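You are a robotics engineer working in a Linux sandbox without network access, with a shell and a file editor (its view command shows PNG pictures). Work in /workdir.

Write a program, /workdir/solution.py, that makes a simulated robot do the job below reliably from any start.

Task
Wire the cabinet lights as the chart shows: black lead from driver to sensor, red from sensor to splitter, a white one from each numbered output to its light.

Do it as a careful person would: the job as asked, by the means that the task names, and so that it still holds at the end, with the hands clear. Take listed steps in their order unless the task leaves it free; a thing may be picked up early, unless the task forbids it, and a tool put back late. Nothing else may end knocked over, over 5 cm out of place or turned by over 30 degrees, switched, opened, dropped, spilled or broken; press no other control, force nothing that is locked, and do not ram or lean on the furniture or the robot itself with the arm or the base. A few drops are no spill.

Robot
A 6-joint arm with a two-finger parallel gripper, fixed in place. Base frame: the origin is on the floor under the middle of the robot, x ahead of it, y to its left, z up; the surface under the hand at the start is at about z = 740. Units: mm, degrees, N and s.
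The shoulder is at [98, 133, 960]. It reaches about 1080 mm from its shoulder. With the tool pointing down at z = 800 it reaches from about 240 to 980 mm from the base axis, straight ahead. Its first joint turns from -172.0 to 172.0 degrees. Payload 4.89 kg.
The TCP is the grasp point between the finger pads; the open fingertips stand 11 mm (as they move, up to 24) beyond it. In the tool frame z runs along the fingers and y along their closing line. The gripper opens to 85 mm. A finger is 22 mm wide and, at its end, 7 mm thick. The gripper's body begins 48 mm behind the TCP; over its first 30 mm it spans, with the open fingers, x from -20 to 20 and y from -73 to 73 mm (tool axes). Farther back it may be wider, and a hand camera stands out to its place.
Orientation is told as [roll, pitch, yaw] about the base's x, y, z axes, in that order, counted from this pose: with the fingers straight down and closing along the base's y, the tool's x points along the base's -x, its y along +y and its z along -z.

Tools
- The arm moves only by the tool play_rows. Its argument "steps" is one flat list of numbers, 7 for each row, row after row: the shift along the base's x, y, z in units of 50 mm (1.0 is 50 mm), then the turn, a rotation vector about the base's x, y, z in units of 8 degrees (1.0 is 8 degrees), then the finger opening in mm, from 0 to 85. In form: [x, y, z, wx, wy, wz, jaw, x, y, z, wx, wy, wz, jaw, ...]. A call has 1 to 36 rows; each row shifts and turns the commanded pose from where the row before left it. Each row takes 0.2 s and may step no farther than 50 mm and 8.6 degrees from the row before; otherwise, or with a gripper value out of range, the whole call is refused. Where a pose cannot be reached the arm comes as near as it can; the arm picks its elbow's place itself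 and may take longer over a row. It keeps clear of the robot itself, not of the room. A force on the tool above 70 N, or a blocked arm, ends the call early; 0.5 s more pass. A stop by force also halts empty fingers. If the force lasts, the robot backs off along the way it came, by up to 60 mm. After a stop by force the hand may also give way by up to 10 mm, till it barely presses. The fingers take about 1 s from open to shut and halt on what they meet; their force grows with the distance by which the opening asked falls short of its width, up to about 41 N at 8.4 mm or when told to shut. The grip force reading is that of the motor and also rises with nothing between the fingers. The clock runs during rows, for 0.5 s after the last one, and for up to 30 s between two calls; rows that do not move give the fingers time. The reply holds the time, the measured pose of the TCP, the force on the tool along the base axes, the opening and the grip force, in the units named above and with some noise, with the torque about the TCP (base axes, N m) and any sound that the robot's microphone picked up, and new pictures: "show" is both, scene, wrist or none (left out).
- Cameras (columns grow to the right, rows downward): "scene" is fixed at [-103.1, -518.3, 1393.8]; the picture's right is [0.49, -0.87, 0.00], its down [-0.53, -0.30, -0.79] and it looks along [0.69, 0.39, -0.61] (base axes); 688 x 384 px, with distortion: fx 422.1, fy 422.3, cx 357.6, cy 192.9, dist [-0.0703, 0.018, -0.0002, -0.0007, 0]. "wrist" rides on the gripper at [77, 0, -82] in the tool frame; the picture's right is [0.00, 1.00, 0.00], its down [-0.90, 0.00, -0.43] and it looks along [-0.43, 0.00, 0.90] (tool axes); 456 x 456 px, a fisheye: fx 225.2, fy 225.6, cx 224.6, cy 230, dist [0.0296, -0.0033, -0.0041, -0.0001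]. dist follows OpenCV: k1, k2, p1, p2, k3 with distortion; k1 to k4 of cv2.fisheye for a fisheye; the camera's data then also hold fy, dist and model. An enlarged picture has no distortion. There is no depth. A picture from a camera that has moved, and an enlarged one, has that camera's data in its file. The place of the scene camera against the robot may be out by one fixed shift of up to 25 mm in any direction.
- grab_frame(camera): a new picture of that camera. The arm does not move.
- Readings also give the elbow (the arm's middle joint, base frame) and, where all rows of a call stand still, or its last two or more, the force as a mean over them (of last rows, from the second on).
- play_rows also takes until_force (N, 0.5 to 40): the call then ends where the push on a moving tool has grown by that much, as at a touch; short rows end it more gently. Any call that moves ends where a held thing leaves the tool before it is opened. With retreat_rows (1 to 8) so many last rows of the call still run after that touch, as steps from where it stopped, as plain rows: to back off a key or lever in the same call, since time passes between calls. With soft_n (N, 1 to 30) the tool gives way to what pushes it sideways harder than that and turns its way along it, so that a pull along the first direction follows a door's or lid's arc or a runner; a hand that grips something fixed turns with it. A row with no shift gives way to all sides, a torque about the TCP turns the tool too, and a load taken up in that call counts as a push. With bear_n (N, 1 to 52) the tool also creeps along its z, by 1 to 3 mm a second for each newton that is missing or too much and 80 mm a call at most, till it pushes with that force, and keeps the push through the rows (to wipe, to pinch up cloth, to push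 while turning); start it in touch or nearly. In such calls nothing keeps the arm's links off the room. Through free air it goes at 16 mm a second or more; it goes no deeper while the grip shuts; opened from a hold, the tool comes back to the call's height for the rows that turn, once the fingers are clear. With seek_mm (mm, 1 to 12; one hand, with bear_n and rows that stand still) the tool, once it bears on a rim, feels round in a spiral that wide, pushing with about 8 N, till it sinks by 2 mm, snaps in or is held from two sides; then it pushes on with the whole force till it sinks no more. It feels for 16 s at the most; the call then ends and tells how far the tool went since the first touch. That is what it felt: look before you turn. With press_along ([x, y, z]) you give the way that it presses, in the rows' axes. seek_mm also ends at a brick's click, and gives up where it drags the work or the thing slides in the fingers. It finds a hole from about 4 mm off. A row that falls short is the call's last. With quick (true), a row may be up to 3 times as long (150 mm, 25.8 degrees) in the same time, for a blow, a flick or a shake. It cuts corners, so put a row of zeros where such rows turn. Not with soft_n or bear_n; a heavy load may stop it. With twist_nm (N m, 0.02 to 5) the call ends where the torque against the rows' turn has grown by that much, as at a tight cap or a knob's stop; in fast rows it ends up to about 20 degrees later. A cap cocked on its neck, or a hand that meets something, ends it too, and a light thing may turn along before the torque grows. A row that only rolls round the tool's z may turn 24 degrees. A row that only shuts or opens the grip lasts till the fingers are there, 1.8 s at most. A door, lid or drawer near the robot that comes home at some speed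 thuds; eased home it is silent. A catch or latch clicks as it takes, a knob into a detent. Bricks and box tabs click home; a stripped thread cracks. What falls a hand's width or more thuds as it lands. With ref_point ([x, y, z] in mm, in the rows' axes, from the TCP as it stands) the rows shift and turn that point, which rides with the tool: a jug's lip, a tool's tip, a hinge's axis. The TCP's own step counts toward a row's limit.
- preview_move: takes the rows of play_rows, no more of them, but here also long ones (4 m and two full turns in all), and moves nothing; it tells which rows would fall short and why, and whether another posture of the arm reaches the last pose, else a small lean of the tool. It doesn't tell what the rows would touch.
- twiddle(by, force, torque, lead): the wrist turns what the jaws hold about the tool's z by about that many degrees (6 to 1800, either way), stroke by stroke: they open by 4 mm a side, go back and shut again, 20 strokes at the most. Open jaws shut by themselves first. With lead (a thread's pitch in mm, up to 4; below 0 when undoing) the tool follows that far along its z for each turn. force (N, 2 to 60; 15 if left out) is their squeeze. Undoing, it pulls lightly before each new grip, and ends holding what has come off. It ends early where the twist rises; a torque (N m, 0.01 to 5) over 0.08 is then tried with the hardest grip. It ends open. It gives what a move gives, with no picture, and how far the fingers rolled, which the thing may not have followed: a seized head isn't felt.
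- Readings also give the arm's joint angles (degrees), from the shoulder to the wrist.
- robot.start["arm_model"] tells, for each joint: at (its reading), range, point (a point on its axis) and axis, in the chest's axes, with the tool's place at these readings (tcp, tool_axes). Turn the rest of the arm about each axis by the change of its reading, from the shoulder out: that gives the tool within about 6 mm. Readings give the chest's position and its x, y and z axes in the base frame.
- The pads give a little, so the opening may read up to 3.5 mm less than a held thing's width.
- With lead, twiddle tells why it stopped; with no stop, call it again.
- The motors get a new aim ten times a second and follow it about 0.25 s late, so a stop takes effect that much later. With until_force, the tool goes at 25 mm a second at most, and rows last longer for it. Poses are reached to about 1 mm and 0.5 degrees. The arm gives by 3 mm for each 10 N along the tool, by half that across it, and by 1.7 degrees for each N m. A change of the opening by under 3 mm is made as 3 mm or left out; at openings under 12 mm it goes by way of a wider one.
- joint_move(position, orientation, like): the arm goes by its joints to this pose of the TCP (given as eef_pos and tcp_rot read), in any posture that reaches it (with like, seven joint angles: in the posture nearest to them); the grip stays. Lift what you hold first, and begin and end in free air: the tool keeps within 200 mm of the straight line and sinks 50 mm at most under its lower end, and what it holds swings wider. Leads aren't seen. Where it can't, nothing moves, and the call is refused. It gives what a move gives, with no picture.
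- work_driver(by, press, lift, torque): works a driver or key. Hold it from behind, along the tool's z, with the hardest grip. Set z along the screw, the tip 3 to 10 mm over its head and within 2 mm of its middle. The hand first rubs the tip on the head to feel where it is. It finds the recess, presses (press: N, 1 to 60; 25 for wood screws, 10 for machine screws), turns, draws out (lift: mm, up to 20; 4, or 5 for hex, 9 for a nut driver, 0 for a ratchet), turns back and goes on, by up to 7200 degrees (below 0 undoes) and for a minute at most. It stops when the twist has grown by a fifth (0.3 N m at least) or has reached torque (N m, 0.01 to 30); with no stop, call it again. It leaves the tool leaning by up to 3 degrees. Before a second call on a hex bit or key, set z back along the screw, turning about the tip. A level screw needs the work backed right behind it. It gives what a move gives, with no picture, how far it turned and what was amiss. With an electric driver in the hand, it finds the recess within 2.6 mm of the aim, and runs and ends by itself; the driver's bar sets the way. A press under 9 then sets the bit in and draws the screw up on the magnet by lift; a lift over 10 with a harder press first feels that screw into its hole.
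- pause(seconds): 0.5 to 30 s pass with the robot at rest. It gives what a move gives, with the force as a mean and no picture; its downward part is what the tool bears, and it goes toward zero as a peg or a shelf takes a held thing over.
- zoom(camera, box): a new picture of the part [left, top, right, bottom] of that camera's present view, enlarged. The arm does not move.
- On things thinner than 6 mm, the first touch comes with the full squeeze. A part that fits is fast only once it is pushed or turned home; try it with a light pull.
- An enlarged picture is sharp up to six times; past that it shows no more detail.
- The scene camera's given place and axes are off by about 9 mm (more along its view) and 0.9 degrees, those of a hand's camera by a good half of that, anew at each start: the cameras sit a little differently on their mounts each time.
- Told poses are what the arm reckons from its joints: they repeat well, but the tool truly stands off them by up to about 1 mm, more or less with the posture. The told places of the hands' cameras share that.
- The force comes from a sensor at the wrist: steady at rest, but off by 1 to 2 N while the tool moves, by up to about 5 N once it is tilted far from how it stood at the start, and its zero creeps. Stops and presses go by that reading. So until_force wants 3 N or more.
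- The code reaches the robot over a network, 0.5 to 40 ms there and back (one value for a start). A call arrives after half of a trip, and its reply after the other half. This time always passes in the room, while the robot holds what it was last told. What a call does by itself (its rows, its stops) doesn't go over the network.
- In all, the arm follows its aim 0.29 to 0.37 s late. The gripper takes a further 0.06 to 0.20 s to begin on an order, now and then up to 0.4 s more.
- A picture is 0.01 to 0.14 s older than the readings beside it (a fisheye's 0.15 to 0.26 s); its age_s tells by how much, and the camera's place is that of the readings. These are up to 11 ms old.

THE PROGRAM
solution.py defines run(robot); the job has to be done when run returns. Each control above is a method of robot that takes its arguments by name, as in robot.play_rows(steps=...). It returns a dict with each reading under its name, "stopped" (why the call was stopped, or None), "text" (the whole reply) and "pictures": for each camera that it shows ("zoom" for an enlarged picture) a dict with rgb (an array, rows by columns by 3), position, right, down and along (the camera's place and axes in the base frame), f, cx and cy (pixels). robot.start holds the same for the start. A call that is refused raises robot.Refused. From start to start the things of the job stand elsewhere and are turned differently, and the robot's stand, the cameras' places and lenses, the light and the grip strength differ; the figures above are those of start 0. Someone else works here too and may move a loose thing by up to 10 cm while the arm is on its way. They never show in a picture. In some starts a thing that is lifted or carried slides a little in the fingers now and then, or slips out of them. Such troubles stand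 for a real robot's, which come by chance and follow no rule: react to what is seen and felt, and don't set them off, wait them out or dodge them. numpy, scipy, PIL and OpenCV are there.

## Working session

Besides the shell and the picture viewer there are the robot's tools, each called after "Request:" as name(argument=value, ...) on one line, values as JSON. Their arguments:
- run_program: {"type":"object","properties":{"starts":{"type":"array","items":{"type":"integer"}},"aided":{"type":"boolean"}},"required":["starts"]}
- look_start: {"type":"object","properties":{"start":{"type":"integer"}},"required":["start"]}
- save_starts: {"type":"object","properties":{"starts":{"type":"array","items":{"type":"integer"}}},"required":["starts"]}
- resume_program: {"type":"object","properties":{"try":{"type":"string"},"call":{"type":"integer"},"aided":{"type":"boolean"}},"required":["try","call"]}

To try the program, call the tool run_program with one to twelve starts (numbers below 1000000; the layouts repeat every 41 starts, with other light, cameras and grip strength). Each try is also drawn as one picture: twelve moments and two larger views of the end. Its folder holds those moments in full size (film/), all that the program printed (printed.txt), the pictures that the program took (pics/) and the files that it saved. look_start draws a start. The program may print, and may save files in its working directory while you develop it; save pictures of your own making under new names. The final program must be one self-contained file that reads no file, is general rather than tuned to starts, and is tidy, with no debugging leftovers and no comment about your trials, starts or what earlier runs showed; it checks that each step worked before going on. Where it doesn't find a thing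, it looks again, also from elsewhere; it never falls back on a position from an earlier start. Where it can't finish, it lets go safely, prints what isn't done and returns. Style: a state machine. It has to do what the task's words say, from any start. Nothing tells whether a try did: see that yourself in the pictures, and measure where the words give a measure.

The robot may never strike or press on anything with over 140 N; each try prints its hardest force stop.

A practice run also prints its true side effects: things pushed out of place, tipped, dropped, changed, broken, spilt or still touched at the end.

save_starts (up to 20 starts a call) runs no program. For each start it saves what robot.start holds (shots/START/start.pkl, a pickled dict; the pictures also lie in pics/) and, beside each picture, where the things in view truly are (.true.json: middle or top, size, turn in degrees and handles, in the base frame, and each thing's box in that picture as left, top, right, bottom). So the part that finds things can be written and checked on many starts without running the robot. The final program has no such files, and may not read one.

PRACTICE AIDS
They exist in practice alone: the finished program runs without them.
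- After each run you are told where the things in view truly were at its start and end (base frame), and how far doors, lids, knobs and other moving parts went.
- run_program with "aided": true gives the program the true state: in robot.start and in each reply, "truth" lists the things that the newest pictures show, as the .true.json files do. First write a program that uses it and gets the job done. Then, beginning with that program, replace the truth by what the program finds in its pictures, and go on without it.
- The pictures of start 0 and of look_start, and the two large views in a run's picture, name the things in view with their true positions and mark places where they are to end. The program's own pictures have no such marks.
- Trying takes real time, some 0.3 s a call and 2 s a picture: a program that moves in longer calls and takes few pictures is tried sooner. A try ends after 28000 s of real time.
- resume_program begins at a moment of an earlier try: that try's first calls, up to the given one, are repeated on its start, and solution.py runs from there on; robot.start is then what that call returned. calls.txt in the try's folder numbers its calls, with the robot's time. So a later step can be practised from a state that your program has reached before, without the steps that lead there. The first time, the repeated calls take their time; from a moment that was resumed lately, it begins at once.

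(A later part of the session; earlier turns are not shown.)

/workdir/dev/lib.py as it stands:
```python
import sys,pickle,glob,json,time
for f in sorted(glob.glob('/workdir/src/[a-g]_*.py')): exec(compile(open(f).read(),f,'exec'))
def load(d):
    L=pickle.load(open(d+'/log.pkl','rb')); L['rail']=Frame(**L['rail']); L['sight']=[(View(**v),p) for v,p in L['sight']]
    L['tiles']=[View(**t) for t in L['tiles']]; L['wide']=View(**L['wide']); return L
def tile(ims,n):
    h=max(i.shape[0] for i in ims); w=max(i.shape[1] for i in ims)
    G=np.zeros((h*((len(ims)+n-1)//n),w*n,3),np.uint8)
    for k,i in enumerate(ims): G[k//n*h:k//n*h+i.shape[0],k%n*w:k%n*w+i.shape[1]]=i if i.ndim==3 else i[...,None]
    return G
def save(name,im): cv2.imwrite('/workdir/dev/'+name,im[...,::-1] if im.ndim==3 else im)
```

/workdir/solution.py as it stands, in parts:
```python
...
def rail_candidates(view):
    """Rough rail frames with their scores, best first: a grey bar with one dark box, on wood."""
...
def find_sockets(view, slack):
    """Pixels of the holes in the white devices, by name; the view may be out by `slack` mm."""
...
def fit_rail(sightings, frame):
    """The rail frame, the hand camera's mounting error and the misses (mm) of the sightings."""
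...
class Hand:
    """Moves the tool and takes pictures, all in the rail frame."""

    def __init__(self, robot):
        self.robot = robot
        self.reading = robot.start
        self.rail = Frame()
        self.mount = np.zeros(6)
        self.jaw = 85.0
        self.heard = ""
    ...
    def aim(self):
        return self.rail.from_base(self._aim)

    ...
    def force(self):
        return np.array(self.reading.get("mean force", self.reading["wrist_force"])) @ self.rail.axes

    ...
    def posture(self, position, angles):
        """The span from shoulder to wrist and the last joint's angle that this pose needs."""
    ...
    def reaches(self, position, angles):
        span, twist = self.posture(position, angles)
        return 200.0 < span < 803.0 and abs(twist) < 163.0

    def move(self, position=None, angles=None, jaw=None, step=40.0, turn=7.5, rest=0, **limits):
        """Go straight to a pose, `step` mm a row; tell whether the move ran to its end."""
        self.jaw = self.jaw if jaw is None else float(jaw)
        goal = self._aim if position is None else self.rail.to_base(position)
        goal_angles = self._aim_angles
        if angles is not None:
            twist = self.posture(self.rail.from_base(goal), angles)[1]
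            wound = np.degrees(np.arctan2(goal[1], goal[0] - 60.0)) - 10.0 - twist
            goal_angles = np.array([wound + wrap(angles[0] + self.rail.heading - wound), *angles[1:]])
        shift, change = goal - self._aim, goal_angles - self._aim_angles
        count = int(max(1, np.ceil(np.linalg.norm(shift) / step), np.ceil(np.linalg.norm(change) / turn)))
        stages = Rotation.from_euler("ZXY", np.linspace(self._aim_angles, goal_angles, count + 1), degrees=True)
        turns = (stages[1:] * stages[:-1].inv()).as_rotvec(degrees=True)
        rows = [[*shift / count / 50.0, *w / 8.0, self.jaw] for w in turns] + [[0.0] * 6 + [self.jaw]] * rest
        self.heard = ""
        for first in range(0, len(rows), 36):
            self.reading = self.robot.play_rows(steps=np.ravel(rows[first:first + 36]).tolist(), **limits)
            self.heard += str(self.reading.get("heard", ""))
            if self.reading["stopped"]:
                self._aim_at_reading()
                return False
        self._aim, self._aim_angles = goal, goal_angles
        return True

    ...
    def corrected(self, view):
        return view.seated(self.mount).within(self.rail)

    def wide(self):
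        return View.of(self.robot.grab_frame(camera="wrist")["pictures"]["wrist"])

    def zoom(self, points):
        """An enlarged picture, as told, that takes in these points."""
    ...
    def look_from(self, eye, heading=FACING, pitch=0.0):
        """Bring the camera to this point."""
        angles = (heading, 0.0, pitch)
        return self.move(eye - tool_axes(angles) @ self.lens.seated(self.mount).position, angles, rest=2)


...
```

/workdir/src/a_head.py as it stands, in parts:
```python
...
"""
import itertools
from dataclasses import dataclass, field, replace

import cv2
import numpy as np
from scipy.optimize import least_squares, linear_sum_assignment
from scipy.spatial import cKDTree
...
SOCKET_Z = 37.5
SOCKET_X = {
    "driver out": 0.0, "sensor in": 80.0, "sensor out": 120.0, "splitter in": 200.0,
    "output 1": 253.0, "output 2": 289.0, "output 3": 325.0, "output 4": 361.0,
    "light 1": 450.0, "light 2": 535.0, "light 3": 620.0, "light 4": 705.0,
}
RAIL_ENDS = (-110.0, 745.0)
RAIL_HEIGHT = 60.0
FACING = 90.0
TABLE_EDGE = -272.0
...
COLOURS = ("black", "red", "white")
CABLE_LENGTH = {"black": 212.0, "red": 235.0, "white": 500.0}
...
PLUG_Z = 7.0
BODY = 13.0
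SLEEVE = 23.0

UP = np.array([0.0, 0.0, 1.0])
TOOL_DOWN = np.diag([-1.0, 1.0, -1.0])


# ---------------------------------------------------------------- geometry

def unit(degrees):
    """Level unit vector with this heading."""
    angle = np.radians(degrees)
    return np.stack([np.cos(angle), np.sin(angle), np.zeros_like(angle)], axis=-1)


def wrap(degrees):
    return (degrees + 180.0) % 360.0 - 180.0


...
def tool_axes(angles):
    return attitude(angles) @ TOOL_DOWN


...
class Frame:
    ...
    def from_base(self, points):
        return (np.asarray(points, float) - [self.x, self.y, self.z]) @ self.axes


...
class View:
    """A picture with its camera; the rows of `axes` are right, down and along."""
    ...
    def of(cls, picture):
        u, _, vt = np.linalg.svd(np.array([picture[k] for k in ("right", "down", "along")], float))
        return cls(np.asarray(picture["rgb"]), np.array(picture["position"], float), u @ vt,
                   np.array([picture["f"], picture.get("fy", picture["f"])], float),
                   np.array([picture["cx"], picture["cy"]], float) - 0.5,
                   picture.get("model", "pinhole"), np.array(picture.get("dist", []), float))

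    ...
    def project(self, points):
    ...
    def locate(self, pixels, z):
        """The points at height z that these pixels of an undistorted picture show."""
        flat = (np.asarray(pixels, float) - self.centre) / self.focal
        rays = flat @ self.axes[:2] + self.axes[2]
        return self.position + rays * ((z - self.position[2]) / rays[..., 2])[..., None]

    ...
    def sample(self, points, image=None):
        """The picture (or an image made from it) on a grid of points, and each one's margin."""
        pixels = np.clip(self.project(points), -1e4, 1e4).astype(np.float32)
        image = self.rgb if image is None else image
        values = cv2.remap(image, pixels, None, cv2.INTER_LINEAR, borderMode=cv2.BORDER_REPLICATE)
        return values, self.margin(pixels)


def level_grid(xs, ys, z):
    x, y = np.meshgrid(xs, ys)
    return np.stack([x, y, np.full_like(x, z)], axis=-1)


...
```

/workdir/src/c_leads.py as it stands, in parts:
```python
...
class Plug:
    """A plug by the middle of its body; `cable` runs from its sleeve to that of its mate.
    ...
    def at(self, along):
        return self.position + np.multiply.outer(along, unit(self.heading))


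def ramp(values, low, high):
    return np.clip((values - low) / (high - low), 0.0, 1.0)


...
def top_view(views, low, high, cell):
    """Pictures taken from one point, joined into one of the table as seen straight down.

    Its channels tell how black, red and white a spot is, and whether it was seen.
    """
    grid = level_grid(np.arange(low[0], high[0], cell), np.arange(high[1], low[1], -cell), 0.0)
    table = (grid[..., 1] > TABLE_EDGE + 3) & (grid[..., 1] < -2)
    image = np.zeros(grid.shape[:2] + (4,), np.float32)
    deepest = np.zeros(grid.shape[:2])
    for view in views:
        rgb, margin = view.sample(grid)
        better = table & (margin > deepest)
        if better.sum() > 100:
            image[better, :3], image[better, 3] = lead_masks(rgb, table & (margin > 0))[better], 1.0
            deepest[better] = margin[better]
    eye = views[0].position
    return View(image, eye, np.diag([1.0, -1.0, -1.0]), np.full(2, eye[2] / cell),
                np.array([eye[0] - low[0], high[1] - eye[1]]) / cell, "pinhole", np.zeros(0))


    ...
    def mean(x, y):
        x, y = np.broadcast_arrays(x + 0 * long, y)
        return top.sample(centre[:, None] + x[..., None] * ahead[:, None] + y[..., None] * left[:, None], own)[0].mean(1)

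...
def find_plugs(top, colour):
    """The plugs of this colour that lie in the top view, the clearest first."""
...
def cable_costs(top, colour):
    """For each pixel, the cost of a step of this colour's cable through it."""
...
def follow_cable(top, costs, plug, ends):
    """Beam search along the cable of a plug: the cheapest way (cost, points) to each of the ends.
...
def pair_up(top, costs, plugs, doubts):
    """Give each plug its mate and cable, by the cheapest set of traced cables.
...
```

```bash
cd /workdir; cat > src/f_plan.py <<'E'
# ---------------------------------------------------------------- choosing holds and moves

@dataclass
class Hold:
    """A way to hold a lead: "firm" or "loose" by a plug, by the "cable", or "pressed" from above."""
    kind: str
    plug: Plug
    point: np.ndarray
    heading: float
    cost: float
    jaw: float
    gap: float
    along: float = 0.0
    tilt: tuple = (0.0, 0.0, 0.0)

    def pose(self):
        """The tool's pose, with its lowest corner `gap` above the table."""
        angles = np.array([self.heading, 0.0, 0.0]) + self.tilt
        axes = tool_axes(angles)
        lowest = abs(axes[2]) @ [6.0, self.jaw / 2 + 7.0, 5.0] + 5.0 * (1 + axes[2, 2]) * (self.tilt[2] != 0)
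        back = BITE + (lowest + self.gap - self.point[2]) / -axes[2, 2]
        return self.point + self.along * unit(self.heading) - back * axes[:, 2], angles


def lead_line(plug, step=3.0):
    """A lead from the pin of this plug on: points, their distance from that plug, and their radii."""
    corners = np.vstack([plug.at(np.array([20.0, 0.0])), plug.cable, plug.mate.at(np.array([0.0, 20.0]))])
    runs = np.r_[0.0, np.cumsum(np.linalg.norm(np.diff(corners, axis=0), axis=1))] - 20.0
    run = np.arange(-20.0, runs[-1], step)
    to_plug = np.minimum(abs(run), abs(run - runs[-2]))
    points = np.stack([np.interp(run, runs, column) for column in corners.T], axis=1)
    return points, run, np.select([to_plug < 7.0, to_plug < 22.0], [7.5, 4.0], 2.0)


def dragged(line, index, shifts):
    """Where a line of points comes to lie when one of them is carried by each of the shifts."""
    links = np.linalg.norm(np.diff(line, axis=0), axis=1)
    moved = np.repeat(line[None], len(shifts), axis=0)
    for _ in range(8):
        moved[:, index] += shifts / 8
        for side, stop in ((-1, -1), (1, len(line))):
            for i in range(index + side, stop, side):
                gap = moved[:, i] - moved[:, i - side]
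                length = np.linalg.norm(gap, axis=1, keepdims=True) + 1e-9
                moved[:, i] -= gap * np.maximum(1 - links[min(i, i - side)] / length, 0)
    run = np.r_[0.0, np.cumsum(links)]
    stiff = np.exp(-((run - run[index]) / 70.0) ** 2)[:, None]
    return stiff * (line + shifts[:, None]) + (1 - stiff) * moved


class Bench:
    """The leads as last seen, and what the hand can do among them."""

    def __init__(self, hand, plugs):
        self.hand, self.plugs = hand, plugs
        self.lines = {plug: lead_line(plug) for plug in plugs}
        self.firsts = [plug for plug in plugs if plugs.index(plug) < plugs.index(plug.mate)]
        self.loops = [self.lines[plug][0] for plug in self.firsts if plug.socket and plug.mate.socket]
        self.face = np.array([(x, 0.0, z, 1.0) for x in np.arange(*RAIL_ENDS, 5.0)
                              for z in np.linspace(2.0, RAIL_HEIGHT, 6)])

    def other_leads(self, plug):
        """All the other leads, as rows of x, y, z and radius."""
        return np.vstack([np.c_[self.lines[p][0], self.lines[p][2]] for p in self.firsts if plug not in (p, p.mate)]
                         or [[1e4, 1e4, 0.0, 0.0]])

    def things_around(self, plug, run):
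        """Whatever the fingers must miss when they take this plug's lead at `run` mm from the plug."""
        points, runs, radii = self.lines[plug]
        things = np.vstack([self.face, self.other_leads(plug), np.c_[points, radii][abs(runs - run) > 26.0]])
        return things[np.linalg.norm(things[:, :2] - points[np.argmin(abs(runs - run)), :2], axis=1) < 110.0]

    @staticmethod
    def room(things, position, angles, jaw):
        """The least distance between the gripper and these things."""
        x, y, z = ((things[:, :3] - position) @ tool_axes(angles)).T
        wide, thick = 11.0 + 0.3 * np.maximum(-z - 15.0, 0), jaw / 2 + 7.0 + 0.49 * np.maximum(14.0 - z, 0)
        gaps = np.max([abs(x) - wide, abs(y) - thick, z - BITE - 5.0], axis=0) - things[:, 3]
        return gaps.min(initial=99.0)

    def best_of(self, holds, things):
        """The cheapest of these holds that is within reach and has room, or None."""
        best = None
        for hold in sorted(holds, key=lambda h: h.cost):
            if best and best.cost <= hold.cost:
                break
            position, angles = hold.pose()
            room = self.room(things, position, angles, hold.jaw)
            if room > 0.8 and self.hand.reaches(position, angles):
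                hold.cost += 0.25 * max(0.0, (1.5 if hold.gap > 4 else 4.0) - room)
                best = hold if not best or hold.cost < best.cost else best
        return best

    def firm_hold(self, plug):
        """An upright hold, square on the plug, that can push it home."""
        if plug.score:
            holds = [Hold("firm", plug, plug.position, plug.heading, 0.1 * (26 - jaw) - 0.1 * along, jaw, 2.0, along)
                     for jaw in (26.0, 21.0) for along in (-2.5, -5.0)]
            return self.best_of(holds, self.things_around(plug, 0.0))

    def loose_hold(self, plug):
        """Any hold on the plug that is good enough to move it."""
        if plug.score and not plug.socket:
            holds = [Hold("loose", plug, plug.position, plug.heading,
                          0.03 * abs(along) + 0.04 * abs(roll) + 0.02 * abs(pitch) + 0.1 * gap + turn / 400, jaw, gap,
                          along, (turn, roll, pitch))
                     for jaw, along, turn, pitch in itertools.product((25.0, 20.0), (0, -6, 6, -12, 12), (0, 180),
                                                                      (0, -15, 15, -25, 25))
                     for roll, gap in ((0, 2.0), (0, 5.5), (-10, 1.5), (10, 1.5), (-18, 1.0), (18, 1.0))]
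            return self.best_of(holds, self.things_around(plug, 0.0))

    def holds_on_lead(self, plug):
        """Holds all along this plug's lead, each with its distance from the plug."""
        points, runs, _ = self.lines[plug]
        holds = [(0.0, self.loose_hold(plug)), (runs[-1] - 20.0, self.loose_hold(plug.mate))]
        if plug.score:
            pressing = [Hold("pressed", plug, plug.position + [0, -out, 0], FACING, 2.5 + 0.1 * out, 0.0, 14.0,
                             tilt=(0, 0, pitch)) for out in (0, 3, 6, 9) for pitch in (0, -15)]
            holds.append((0.0, self.best_of(pressing, self.things_around(plug, 0.0))))
        for i in np.flatnonzero((runs > 38.0) & (runs < runs[-1] - 58.0))[::4]:
            if points[i, 2] < 5.0 and points[i, 1] > TABLE_EDGE + 10:
                ahead = points[i - 2] - points[i + 2]
                heading = np.degrees(np.arctan2(ahead[1], ahead[0]))
                options = [Hold("cable", plug, points[i], heading, 1.0 + 0.02 * abs(pitch) + turn / 400, 14.0, 0.0,
                                tilt=(turn, 0, pitch)) for turn in (0, 180) for pitch in (0, -15, 15)]
                holds.append((runs[i], self.best_of(options, self.things_around(plug, runs[i]))))
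        return [(run, hold) for run, hold in holds if hold]

    def trapped(self, points):
        """How deep each point lies inside the loop of a wired lead (negative outside)."""
        return np.array([max([cv2.pointPolygonTest(loop[:, :2].astype(np.float32), (float(x), float(y)), True)
                              for loop in self.loops], default=-99.0) for x, y, _ in points])

    def shift_for(self, plug, keep_out, tried):
        """The hold and the shift that best bring a plug to where it is easy to take, or None."""
        others = cKDTree(self.other_leads(plug)[:, :2])
        loose = np.array([p.position for p in self.plugs if not p.socket and p not in (plug, plug.mate)]
                         or [[1e4, 1e4, 0.0]])
        line, runs, _ = lead_line(plug, 10.0)
        line = line * [1, 1, 0]
        shifts = np.array([far * unit(heading) for far in (30, 55, 85, 120, 160) for heading in range(0, 360, 20)])
        snared = self.trapped([plug.position])[0] > 0
        best = (np.inf, None, None)
        for run, hold in self.holds_on_lead(plug):
            index = int(np.argmin(abs(runs - run)))
            moved = dragged(line, index, shifts)
            spot, hand_spot = moved[:, 2], hold.point + shifts
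            travel = np.linalg.norm(moved - line, axis=2)
            crowd = others.query(moved[:, 1:4, :2])[0].min(axis=1)
            covered = np.linalg.norm(moved[:, :, None] - loose * [1, 1, 0], axis=3) < 22.0
            span = np.array([self.hand.posture(p + 26.0 * UP, (plug.heading, 0, 0))[0] for p in spot])
            position, angles = hold.pose()
            cost = (hold.cost + 1.2 * tried.get(hold.kind, 0) + 0.004 * run + 0.004 * np.linalg.norm(shifts, axis=1)
                    + 4.0 * ramp(-crowd, -32.0, -8.0) + 5.0 * ramp(spot[:, 1], -70.0, -15.0)
                    + 0.15 * np.maximum(-225.0 - moved[:, [2, -3], 1].min(axis=1), 0)
                    + 0.1 * np.maximum(span - 785.0, 0) + 6.0 * ramp(self.trapped(spot), -15.0, 10.0)
                    + 5.0 * ramp(keep_out(spot), -20.0, 15.0) + 3.0 * ramp(-travel[:, 2], -25.0, 0.0)
                    + 0.7 * (covered & (travel > 10.0)[..., None]).any(axis=1).sum(axis=1)
                    + 5.0 * (snared and run < 20.0) + (hold.kind == "pressed") * 0.04 * abs(shifts[:, 0]))
            taut = (travel[:, -3] > 1.0) & bool(plug.mate.socket)
            cost[taut | (hand_spot[:, 1] > -48.0) | (hand_spot[:, 1] < TABLE_EDGE + 22)] = np.inf
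            for i in np.argsort(cost)[:8]:
                if cost[i] < best[0] and self.hand.reaches(position + shifts[i], angles):
                    best = cost[i], hold, shifts[i]
        return best[1:] if best[1] else None

    def seat_pose(self, hold, socket):
        """The tool's pose with the held plug home in this socket; it leans over if it has to."""
        for roll in (0, 10, -10, 18, -18, 25, -25, 32, -32):
            angles = np.array([FACING, roll, 0.0])
            position = np.array([SOCKET_X[socket], hold.along - BODY, SOCKET_Z]) - BITE * tool_axes(angles)[:, 2]
            if self.hand.reaches(position + [0, 8, 0], angles):
                return position, angles

    def way_to_socket(self, plug, x):
        """Where to carry a plug on its way to a socket: round the wired loops, without tugging."""
        low, high = sorted((plug.position[0], x))
        between = [y for loop in self.loops for px, y, _ in loop if low - 10 < px < high - 30]
        out = max(min(between, default=-55.0) - 25.0, -215.0)
        way = np.array([[plug.position[0], min(plug.position[1], out), 0.0], [x, out, 0.0]])
        if plug.mate.socket:
            anchor = plug.mate.at(-SLEEVE - 15.0) * [1, 1, 0]
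            limit = max(np.linalg.norm(plug.position - anchor) - 10.0, 0.8 * CABLE_LENGTH[plug.colour])
            way = anchor + (way - anchor) * np.minimum(1, limit / np.linalg.norm(way - anchor, axis=1))[:, None]
        return way


E
cat > src/g_job.py <<'E'
# ---------------------------------------------------------------- the job

class State(Enum):
    FIND_RAIL = auto()
    CALIBRATE = auto()
    SURVEY = auto()
    CHOOSE = auto()
    APPROACH = auto()
    TAKE = auto()
    SHIFT = auto()
    CARRY = auto()
    PUSH_HOME = auto()
    LET_GO = auto()
    FINISH = auto()
    DONE = auto()


def loop_zone(points):
    """How deep each point lies in the space that the black and red loops will fill."""
    x, y = np.asarray(points)[..., 0], np.asarray(points)[..., 1]
    return np.minimum(np.minimum(x + 45.0, 235.0 - x), y + 140.0)


class Job:
    """The state machine; each state is a method that returns the next state."""

    def __init__(self, robot):
        self.hand = Hand(robot)
        self.guesses = rail_candidates(View.of(robot.start["pictures"]["scene"]))
        self.searches = 0
        self.seated = {}
        self.doubts = {}
        self.tried = Counter()
        self.rounds = 0
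        self.bench = self.hold = self.socket = self.shift_by = None

    def run(self):
        state = State.FIND_RAIL
        while state is not State.DONE:
            state = getattr(self, state.name.lower())()

    def find_rail(self):
        """Look at the most likely place of the rail from above."""
        hand = self.hand
        hand.move(hand.aim * [1, 1, 0] + max(hand.aim[2], 340.0) * UP)
        self.searches += 1
        if not self.guesses or self.searches > 8:
            print("The rail was not found.")
            return State.FINISH
        hand.rail, hand.mount = self.guesses.pop(0)[1], np.zeros(6)
        hand.look_from(SURVEY_EYES[0])
        score, hand.rail = rail_candidates(hand.wide())[0]
        return State.CALIBRATE if score > 1.2 else State.FIND_RAIL

    def calibrate(self):
        """Sight the sockets from several sides, for the rail's place and the camera's seat."""
        hand, sightings = self.hand, []
        for eye, heading, spans in SIGHTING_STATIONS:
            hand.look_from(np.array(eye, float), heading)
            for left, right in spans:
                slack = 15.0 if sightings else 30.0
                view = hand.zoom([[x, 0, z] for x in (left - slack, right + slack) for z in (20, 55)])
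                pixels = find_sockets(hand.corrected(view), slack)
                if len(pixels) >= (1 if sightings else 4):
                    sightings.append((view, pixels))
                    hand.rail, hand.mount, misses = fit_rail(sightings, hand.rail)
            if not sightings:
                return State.FIND_RAIL
        return State.SURVEY if np.sum(misses < 1.0) >= 18 else State.FIND_RAIL

    def survey(self):
        """Look over the whole table and work out which plugs belong together."""
        hand = self.hand
        self.rounds += 1
        hand.jaw = 60.0
        hand.look_from(SURVEY_EYES[self.tried["look"] % len(SURVEY_EYES)], pitch=13.0)
        views = [hand.corrected(hand.zoom(level_grid([x, x + 290.0], [TABLE_EDGE, 0.0], 0.0)))
                 for x in (-250.0, 40.0, 330.0, 620.0)]
        top = top_view(views, (-250.0, TABLE_EDGE - 6), (910.0, 6.0), 0.5)
        self.bench = Bench(hand, [plug for colour in COLOURS for plug in self.read_leads(top, colour)])
        return State.CHOOSE

    def read_leads(self, top, colour):
        """The plugs of one colour, seated or lying, each with its mate and cable."""
        links = [link for c, *link in CHART if c == colour]
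        seated = {s: Plug.seated(colour, s, self.seated[s]) for link in links for s in link if s in self.seated}
        shadows = [top.locate(top.project(p.at(-6.0)), PLUG_Z) for p in seated.values()]
        lying = [p for p in find_plugs(top, colour)
                 if p.at(SLEEVE)[1] < 5.0 and all(np.linalg.norm(p.position - s) > 15.0 for s in shadows)]
        for socket, plug in list(seated.items()):
            sleeve = top.sample(plug.at(-np.arange(14.0, 24.0))[None])[0][..., :3].sum(axis=-1).mean()
            if sleeve < 0.4:
                del seated[socket], self.seated[socket]
        lying = lying[:2 * len(links) - len(seated)]
        for plug, earlier in itertools.product(lying, self.bench.plugs if self.bench else ()):
            if earlier.colour == colour and np.linalg.norm(plug.position - earlier.position) < 5.0:
                plug.name = earlier.name
        costs, wired = cable_costs(top, colour), []
        for first, second in ([seated.pop(s) for s in link] for link in links if set(link) <= set(seated)):
            ways = follow_cable(top, costs, first, [second])
            first.mate, second.mate = second, first
            first.cable = ways.get(second, ways[None])[1]
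            second.cable = first.cable[::-1]
            wired += [first, second]
        plugs = list(seated.values()) + lying
        pair_up(top, costs, plugs, self.doubts)
        for plug in [p for p in plugs if p.mate is None]:
            ahead = plug.cable[-1] - plug.cable[-4]
            heading = np.degrees(np.arctan2(ahead[1], ahead[0]))
            plug.mate = Plug(colour, plug.cable[-1] + SLEEVE * unit(heading), heading, score=0.0, mate=plug,
                             cable=plug.cable[::-1])
            plugs.append(plug.mate)
        return wired + plugs

    def next_plug(self):
        """The plug that is to go in next, and its socket."""
        lying = [plug for plug in self.bench.plugs if not plug.socket]
        order = [(c, a, b) for c, *link in CHART[:2] for a, b in (link, link[::-1])]
        order += [(c, light, output) for c, output, light in CHART[2:]] + CHART[:1:-1]
        for colour, socket, partner in order:
            if socket in self.seated:
                continue
            if partner in self.seated:
                return next((p for p in lying if p.mate.socket == partner), None), socket
            side = 1 if SOCKET_X[socket] > SOCKET_X[partner] else -1
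            ends = [p for p in lying if p.colour == colour and not p.mate.socket
                    and side * (p.position[0] - p.mate.position[0]) >= 0]
            return min(ends, key=lambda p: p.position[0], default=None), socket
        return None, None

    def choose(self):
        """Decide on the next move: a plug into its socket, or first a plug into the clear."""
        bench = self.bench
        plug, self.socket = self.next_plug()
        if self.socket is None or self.rounds > MOST_ROUNDS:
            return State.FINISH
        unsure = plug is None or not plug.score or plug.mate.socket and plug.margin < 8.0
        if unsure and (plug is None or self.tried["look"] < 2):
            self.tried["look"] += 1
            return State.SURVEY if self.tried["look"] < 7 else State.FINISH
        keep_out = lambda points: np.full(len(points), -99.0)
        in_the_way = [p for p in bench.plugs if p.colour == "white" and not p.socket and loop_zone(p.position) > 0]
        if in_the_way and plug.colour != "white" and self.tried["clearing"] < 8:
            self.tried["clearing"] += 1
            plug, keep_out = min(in_the_way, key=lambda p: p.position[1]), loop_zone
        elif self.tried["firm"] < 2 and (bench.trapped([plug.position])[0] < 0 or self.tried["cable"] > 2):
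            self.hold = bench.firm_hold(plug)
            if self.hold and bench.seat_pose(self.hold, self.socket):
                return State.APPROACH
        move = bench.shift_for(plug, keep_out, self.tried)
        if move is None:
            self.tried["look"] += 1
            return State.SURVEY if self.tried["look"] < 7 else State.FINISH
        self.hold, self.shift_by = move
        return State.APPROACH

    def approach(self):
        """Hover over the hold and see from close by where it is now."""
        hand, hold = self.hand, self.hold
        position, angles = hold.pose()
        hand.move(position - 80.0 * tool_axes(angles)[:, 2], angles, jaw=max(hold.jaw, 14.0), rest=2)
        low, high = hold.point[:2] - 42.0, hold.point[:2] + 42.0
        view = hand.corrected(hand.zoom(level_grid([low[0], high[0]], [low[1], high[1]], 0.0)))
        top = top_view([view], low, high, 0.5)
        if hold.kind == "cable":
            across = hold.point + np.arange(-5.0, 5.1, 0.5)[:, None] * unit(hold.heading + 90)
            cover = top.sample(across[None])[0][0, :, COLOURS.index(hold.plug.colour)]
            if cover.sum() > 3.0:
                hold.point = cover @ across / cover.sum()
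                return State.TAKE
        else:
            for seen in [r for p in find_plugs(top, hold.plug.colour) for r in (p, p.reverse) if r]:
                moved, turned = seen.position - hold.plug.position, wrap(seen.heading - hold.plug.heading)
                if np.linalg.norm(moved) < 10.0 and abs(turned) < 30.0:
                    if hold.kind != "pressed":
                        hold.point, hold.heading = seen.position, seen.heading
                    return State.TAKE
        self.tried[hold.kind] += 1
        return State.SURVEY

    def take(self):
        """Lower the fingers by feel, close them and check by the width what they hold."""
        hand, hold = self.hand, self.hold
        position, angles = hold.pose()
        down = tool_axes(angles)[:, 2]
        self.tried[hold.kind] += 1
        hand.move(position - 20.0 * down, angles, jaw=hold.jaw, step=20.0, rest=1)
        feels = hold.kind in ("cable", "pressed")
        hand.move(position + 4.0 * feels * down, step=3.0, until_force=4.0)
        if (position - hand.position) @ down > (8.0 if hold.kind == "pressed" else 3.0):
            return State.LET_GO
        if hold.kind != "pressed":
            hand.move(jaw=0.0, rest=1)
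            if not self.holding():
                return State.LET_GO
        return State.CARRY if hold.kind == "firm" else State.SHIFT

    def holding(self):
        low, high = (0.8, 5.5) if self.hold.kind == "cable" else (11.5, 15.5)
        return low < self.hand.width < high

    def shift(self):
        """Move the held part of a lead across the table and lay it down."""
        hand, hold = self.hand, self.hold
        start = hand.aim
        if hold.kind == "pressed":
            hand.move(start - 1.0 * UP)
            hand.move(start - 1.0 * UP + self.shift_by, step=5.0, until_force=15.0)
            return State.LET_GO
        lift = (10.0 if hold.kind == "cable" else 22.0) * UP
        if hand.move(start + lift + [0, -4, 0], step=10.0) and hand.move(start + lift + self.shift_by, step=5.0,
                                                                       until_force=10.0):
            hand.move(start + self.shift_by + 1.0 * UP, step=4.0, until_force=4.0)
        if hold.kind == "loose":
            hold.plug.position = hold.point + (hand.position - start) * [1, 1, 0]
        self.tried["firm"] = 0
        return State.LET_GO

    def carry(self):
        """Bring the plug, turned the right way, to just in front of its socket."""
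        hand, hold = self.hand, self.hold
        home, angles = self.bench.seat_pose(hold, self.socket)
        first, second = self.bench.way_to_socket(hold.plug, SOCKET_X[self.socket])
        offset = (home - [SOCKET_X[self.socket], -BODY, 0.0]) + 20.0 * UP
        legs = [(hand.aim + 30.0 * UP, None), (first + offset[2] * UP, None), (second + offset, angles),
                (home + [0, -30, 8], None), (home + [0, -16, 0], None)]
        for position, turn in legs:
            if not hand.move(position, turn, step=20.0) or not self.holding():
                return State.LET_GO
        return State.PUSH_HOME

    def push_home(self):
        """Push the plug in, harder step by step, until it snaps home."""
        hand = self.hand
        home, _ = self.bench.seat_pose(self.hold, self.socket)
        hand.move(rest=1)
        free = hand.force
        for beyond in (2.0, 5.0, 8.0, 11.0, 14.0, 17.0, 20.0):
            hand.move(home + [0, beyond, 0], step=4.0, rest=2)
            push, short = (free - hand.force)[1], home[1] - hand.position[1]
            if "snap" in hand.heard or push > 50.0:
                break
        if "snap" in hand.heard:
            self.seated[self.socket] = self.hold.plug.name
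            self.tried.clear()
            hand.move(hand.position - [0, 0.5, 0], step=4.0)
        else:
            hand.move(home + [0, -60, 0], step=8.0)
        return State.LET_GO

    def let_go(self):
        """Open the fingers a little and draw them straight out; a plug in the air is laid down first."""
        hand = self.hand
        if self.hold.kind == "firm" and self.socket not in self.seated and self.holding():
            hand.move(hand.aim * [1, 1, 0] + (PLUG_Z + BITE + 1.0) * UP, hand.angles * [1, 0, 0], step=5.0,
                      until_force=5.0)
        hand.move(jaw=max(self.hold.jaw - 2.0, hand.width + 7.0) if self.hold.jaw else 0.0, rest=1)
        hand.move(hand.aim - 30.0 * hand.axes[:, 2], step=15.0)
        hand.move(hand.aim * [1, 1, 0] + 125.0 * UP)
        return State.SURVEY

    def finish(self):
        """Leave the hand high above the table and tell what is not done."""
        hand = self.hand
        hand.move(hand.aim * [1, 1, 0] + max(hand.aim[2], 250.0) * UP, jaw=60.0)
        for colour, first, second in CHART:
            if not {first, second} <= set(self.seated):
                print(f"Not done: the {colour} lead from {first} to {second}.")
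        return State.DONE


def run(robot):
    Job(robot).run()
E
python - <<'E'
s=open('src/a_head.py').read()
s=s.replace('''import itertools
from dataclasses import dataclass, field, replace
''','''import itertools
from collections import Counter
from dataclasses import dataclass, field, replace
from enum import Enum, auto
''').replace("least_squares, linear_sum_assignment","least_squares")
s=s.replace('''SLEEVE = 23.0
''','''SLEEVE = 23.0
CHART = [("black", "driver out", "sensor in"), ("red", "sensor out", "splitter in"),
         *(("white", f"output {n}", f"light {n}") for n in (1, 2, 3, 4))]

# The hand.
BITE = 19.0
SURVEY_EYES = np.array([[340.0, -120.0, 400.0], [220.0, -170.0, 370.0], [470.0, -170.0, 370.0]])
SIGHTING_STATIONS = [
    ((290, -130, 260), 90, [(190, 370), (440, 630), (-10, 210)]),
    ((380, -100, 210), 150, [(240, 460)]),
    ((580, -85, 180), 90, [(440, 540), (610, 710)]),
    ((230, -100, 210), 30, [(190, 370)]),
    ((130, -85, 180), 90, [(-10, 10), (190, 300)]),
]
MOST_ROUNDS = 70
''')
open('src/a_head.py','w').write(s)
s=open('src/c_leads.py').read()
s=s.replace('''    table = (grid[..., 1] > TABLE_EDGE + 3) & (grid[..., 1] < -2)
''','''    table = (grid[..., 1] > TABLE_EDGE + 3) & (grid[..., 1] < -2)
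    table[:, [0, -1]] = False
''')
open('src/c_leads.py','w').write(s)
E
cat > src/z_dev.py <<'E'


# ---- development hooks
import pickle, time, traceback
LOG = []
def _d(v): return dict(v.__dict__)
_top_view = top_view
def top_view(views, low, high, cell):
    t = _top_view(views, low, high, cell); JOB.last = (views, t); return t
def _picture(job, n):
    views, top = job.last
    g = level_grid(np.arange(-250, 910, 0.8), np.arange(40, -300, -0.8), 0.0)
    best = np.full(g.shape[:2], -1e9); out = np.zeros(g.shape, np.uint8)
    for t in views:
        im, m = t.sample(g); k = m > best; out[k] = im[k]; best[k] = m[k]
    px = lambda P: ((top.locate(top.project(P), 0.0)[..., :2] - [-250, 40]) / [0.8, -0.8]).round().astype(np.int32)
    cols = [(0, 200, 255), (0, 255, 0), (255, 0, 255), (0, 0, 255), (255, 255, 0), (0, 128, 128)]
    for k, p in enumerate(job.bench.firsts):
        cv2.polylines(out, [px(job.bench.lines[p][0])], False, cols[k % 6], 1)
    cv2.putText(out, str(n), (5, 25), 0, 0.8, (255, 0, 0), 2)
    cv2.imwrite('top%02d.jpg' % n, out[..., ::-1])
def run(robot):
    global JOB
    job = JOB = Job(robot); hand = job.hand; state = State.FIND_RAIL; t0 = time.time()
    calls = [0]
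    for name in ('play_rows', 'zoom', 'grab_frame', 'pause'):
        def counted(f=getattr(robot, name), name=name, **k):
            calls[0] += 1; r = f(**k)
            if name == 'play_rows' and (r['stopped'] or r.get('heard') or state is State.PUSH_HOME):
                print('      #%d' % calls[0], hand.rail.from_base(r['eef_pos']).round(1), (np.array(r.get('mean force', r['wrist_force'])) @ hand.rail.axes).round(1), r['width'], r.get('heard', ''), str(r['stopped'] or '')[:60])
            return r
        setattr(hand, 'robot', hand.robot if hand.robot is not robot else type('R', (), {})())
        setattr(hand.robot, name, counted)
    try:
        while state is not State.DONE:
            nxt = getattr(job, state.name.lower())()
            info = ''
            if state is State.CALIBRATE: info = str((hand.rail, hand.mount.round(2)))
            if state is State.SURVEY:
                _picture(job, job.rounds)
                LOG.append(dict(kind='survey', n=job.rounds, views=[_d(v) for v in job.last[0]], seated=list(job.seated), rail=_d(hand.rail)))
                info = 'R%d ' % job.rounds + ' '.join('%s%s/%.0f' % (p.colour[0], '*' if p.socket and p.mate.socket else '%.2f' % min(p.score, p.mate.score), min(p.margin, 999)) for p in job.bench.firsts)
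            if state is State.CHOOSE and nxt is State.APPROACH:
                h = job.hold; info = '%s | %s %s %s h%.0f c%.1f jaw%.0f gap%.1f al%.0f %s' % (job.socket, h.kind, h.plug.colour, h.point[:2].round(), h.heading, h.cost, h.jaw, h.gap, h.along, h.tilt) + ('' if h.kind == 'firm' else ' by %s' % job.shift_by[:2].round())
            if state is State.APPROACH:
                LOG.append(dict(kind='near', n=job.rounds, views=[_d(v) for v in job.last[0]], hold=(job.hold.kind, job.hold.plug.colour, job.hold.point, job.hold.heading)))
                info = '%s h%.0f' % (job.hold.point[:2].round(1), job.hold.heading)
            if state is State.TAKE: info = 'w%.1f z%.1f' % (hand.width, hand.position[2])
            if state is State.CARRY and nxt is State.PUSH_HOME and INHAND:
                v = hand.corrected(hand.zoom(hand.position + np.array([[x, y, z] for x in (-30, 32) for y in (-20, 20) for z in (12, 26)]) @ hand.axes.T))
                LOG.append(dict(kind='hand', n=job.rounds, views=[_d(v)], pose=(hand.position, hand.axes), colour=job.hold.plug.colour, along=job.hold.along))
            if info or nxt in (State.SURVEY, State.LET_GO, State.FINISH) and state is not State.LET_GO:
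                print('#%d %.0fs %s>%s %s' % (calls[0], hand.reading['clock'], state.name, nxt.name, info))
            state = nxt
    except Exception:
        traceback.print_exc(); print(traceback.format_exc())
    pickle.dump(LOG, open('log.pkl', 'wb'))
    print('END seated', len(job.seated), 'rounds', job.rounds, 'real %.0f' % (time.time() - t0))
INHAND = True
E
cat > build.sh <<'E'
#!/bin/sh
cd /workdir; cat src/[a-g]_*.py > solution.py; [ "$1" = dev ] && cat src/z_dev.py >> solution.py; python -m py_compile solution.py
E
chmod +x build.sh; ./build.sh dev
cd dev; cat > p4.py <<'E'
exec(open('lib.py').read())
import geo
class R: pass
for d in sorted(glob.glob('../runs/010*')):
    L=load(d); n=int(d.split('start')[1]); r=R(); r.start=geo.start(n); j=Job(r); j.hand.rail=L['rail']
    top=top_view(L['tiles'],(-250,-278),(910,6),0.5)
    j.bench=b=Bench(j.hand,[p for c in COLOURS for p in j.read_leads(top,c)]); t0=time.time()
    s=j.choose(); h=j.hold
    print(n,s,h.kind,h.plug.colour,h.point.round(),h.tilt,h.gap,j.shift_by,round(time.time()-t0,1),''.join('F' if b.firm_hold(p) else 'L' if b.loose_hold(p) else '-' for p in b.plugs),[b.seat_pose(h,s)[1][1] for s in ('driver out','sensor in')])
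E
python p4.py
```

```text
0 State.APPROACH loose white [  97. -105.    7.] (0, 0, 0) 2.0 [160.   0.   0.] 0.6 FLLFFFF-FFLF [np.float64(0.0), np.float64(0.0)]
10 State.APPROACH loose white [-23. -99.   7.] (0, 0, 0) 2.0 [-51.68309414  18.81110788   0.        ] 0.8 LLL--FLFLFFF [np.float64(0.0), np.float64(0.0)]
22 State.APPROACH loose white [  92. -107.    7.] (0, 0, 0) 2.0 [ -20.83778132 -118.17693036    0.        ] 0.4 LFFFFFFFFFFF [np.float64(18.0), np.float64(0.0)]
24 State.APPROACH loose white [  34. -135.    7.] (0, 0, 0) 2.0 [ 15.         -25.98076211   0.        ] 0.7 -LFFFLFFL-LF [np.float64(18.0), np.float64(0.0)]
31 State.APPROACH loose white [ -37. -102.    7.] (0, 0, -15) 2.0 [  20.83778132 -118.17693036    0.        ] 0.1 LLLLFLLFFFF- [np.float64(25.0), np.float64(10.0)]
36 State.APPROACH loose white [  64. -121.    7.] (0, 0, 0) 2.0 [ 27.5        -47.63139721   0.        ] 0.6 LLFFLFFLLFFF [np.float64(0.0), np.float64(0.0)]
40 State.APPROACH cable white [  51. -145.    2.] (0, 0, 0) 0.0 [-150.35081933  -54.72322293    0.        ] 0.7 F-LLF-FFFFFF [np.float64(0.0), np.float64(0.0)]
7 State.APPROACH pressed white [ 76. -12.   7.] (0, 0, -15) 14.0 [ -27.78370843 -157.56924048    0.        ] 0.3 LLFLFFLFLFL- [np.float64(0.0), np.float64(0.0)]
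```

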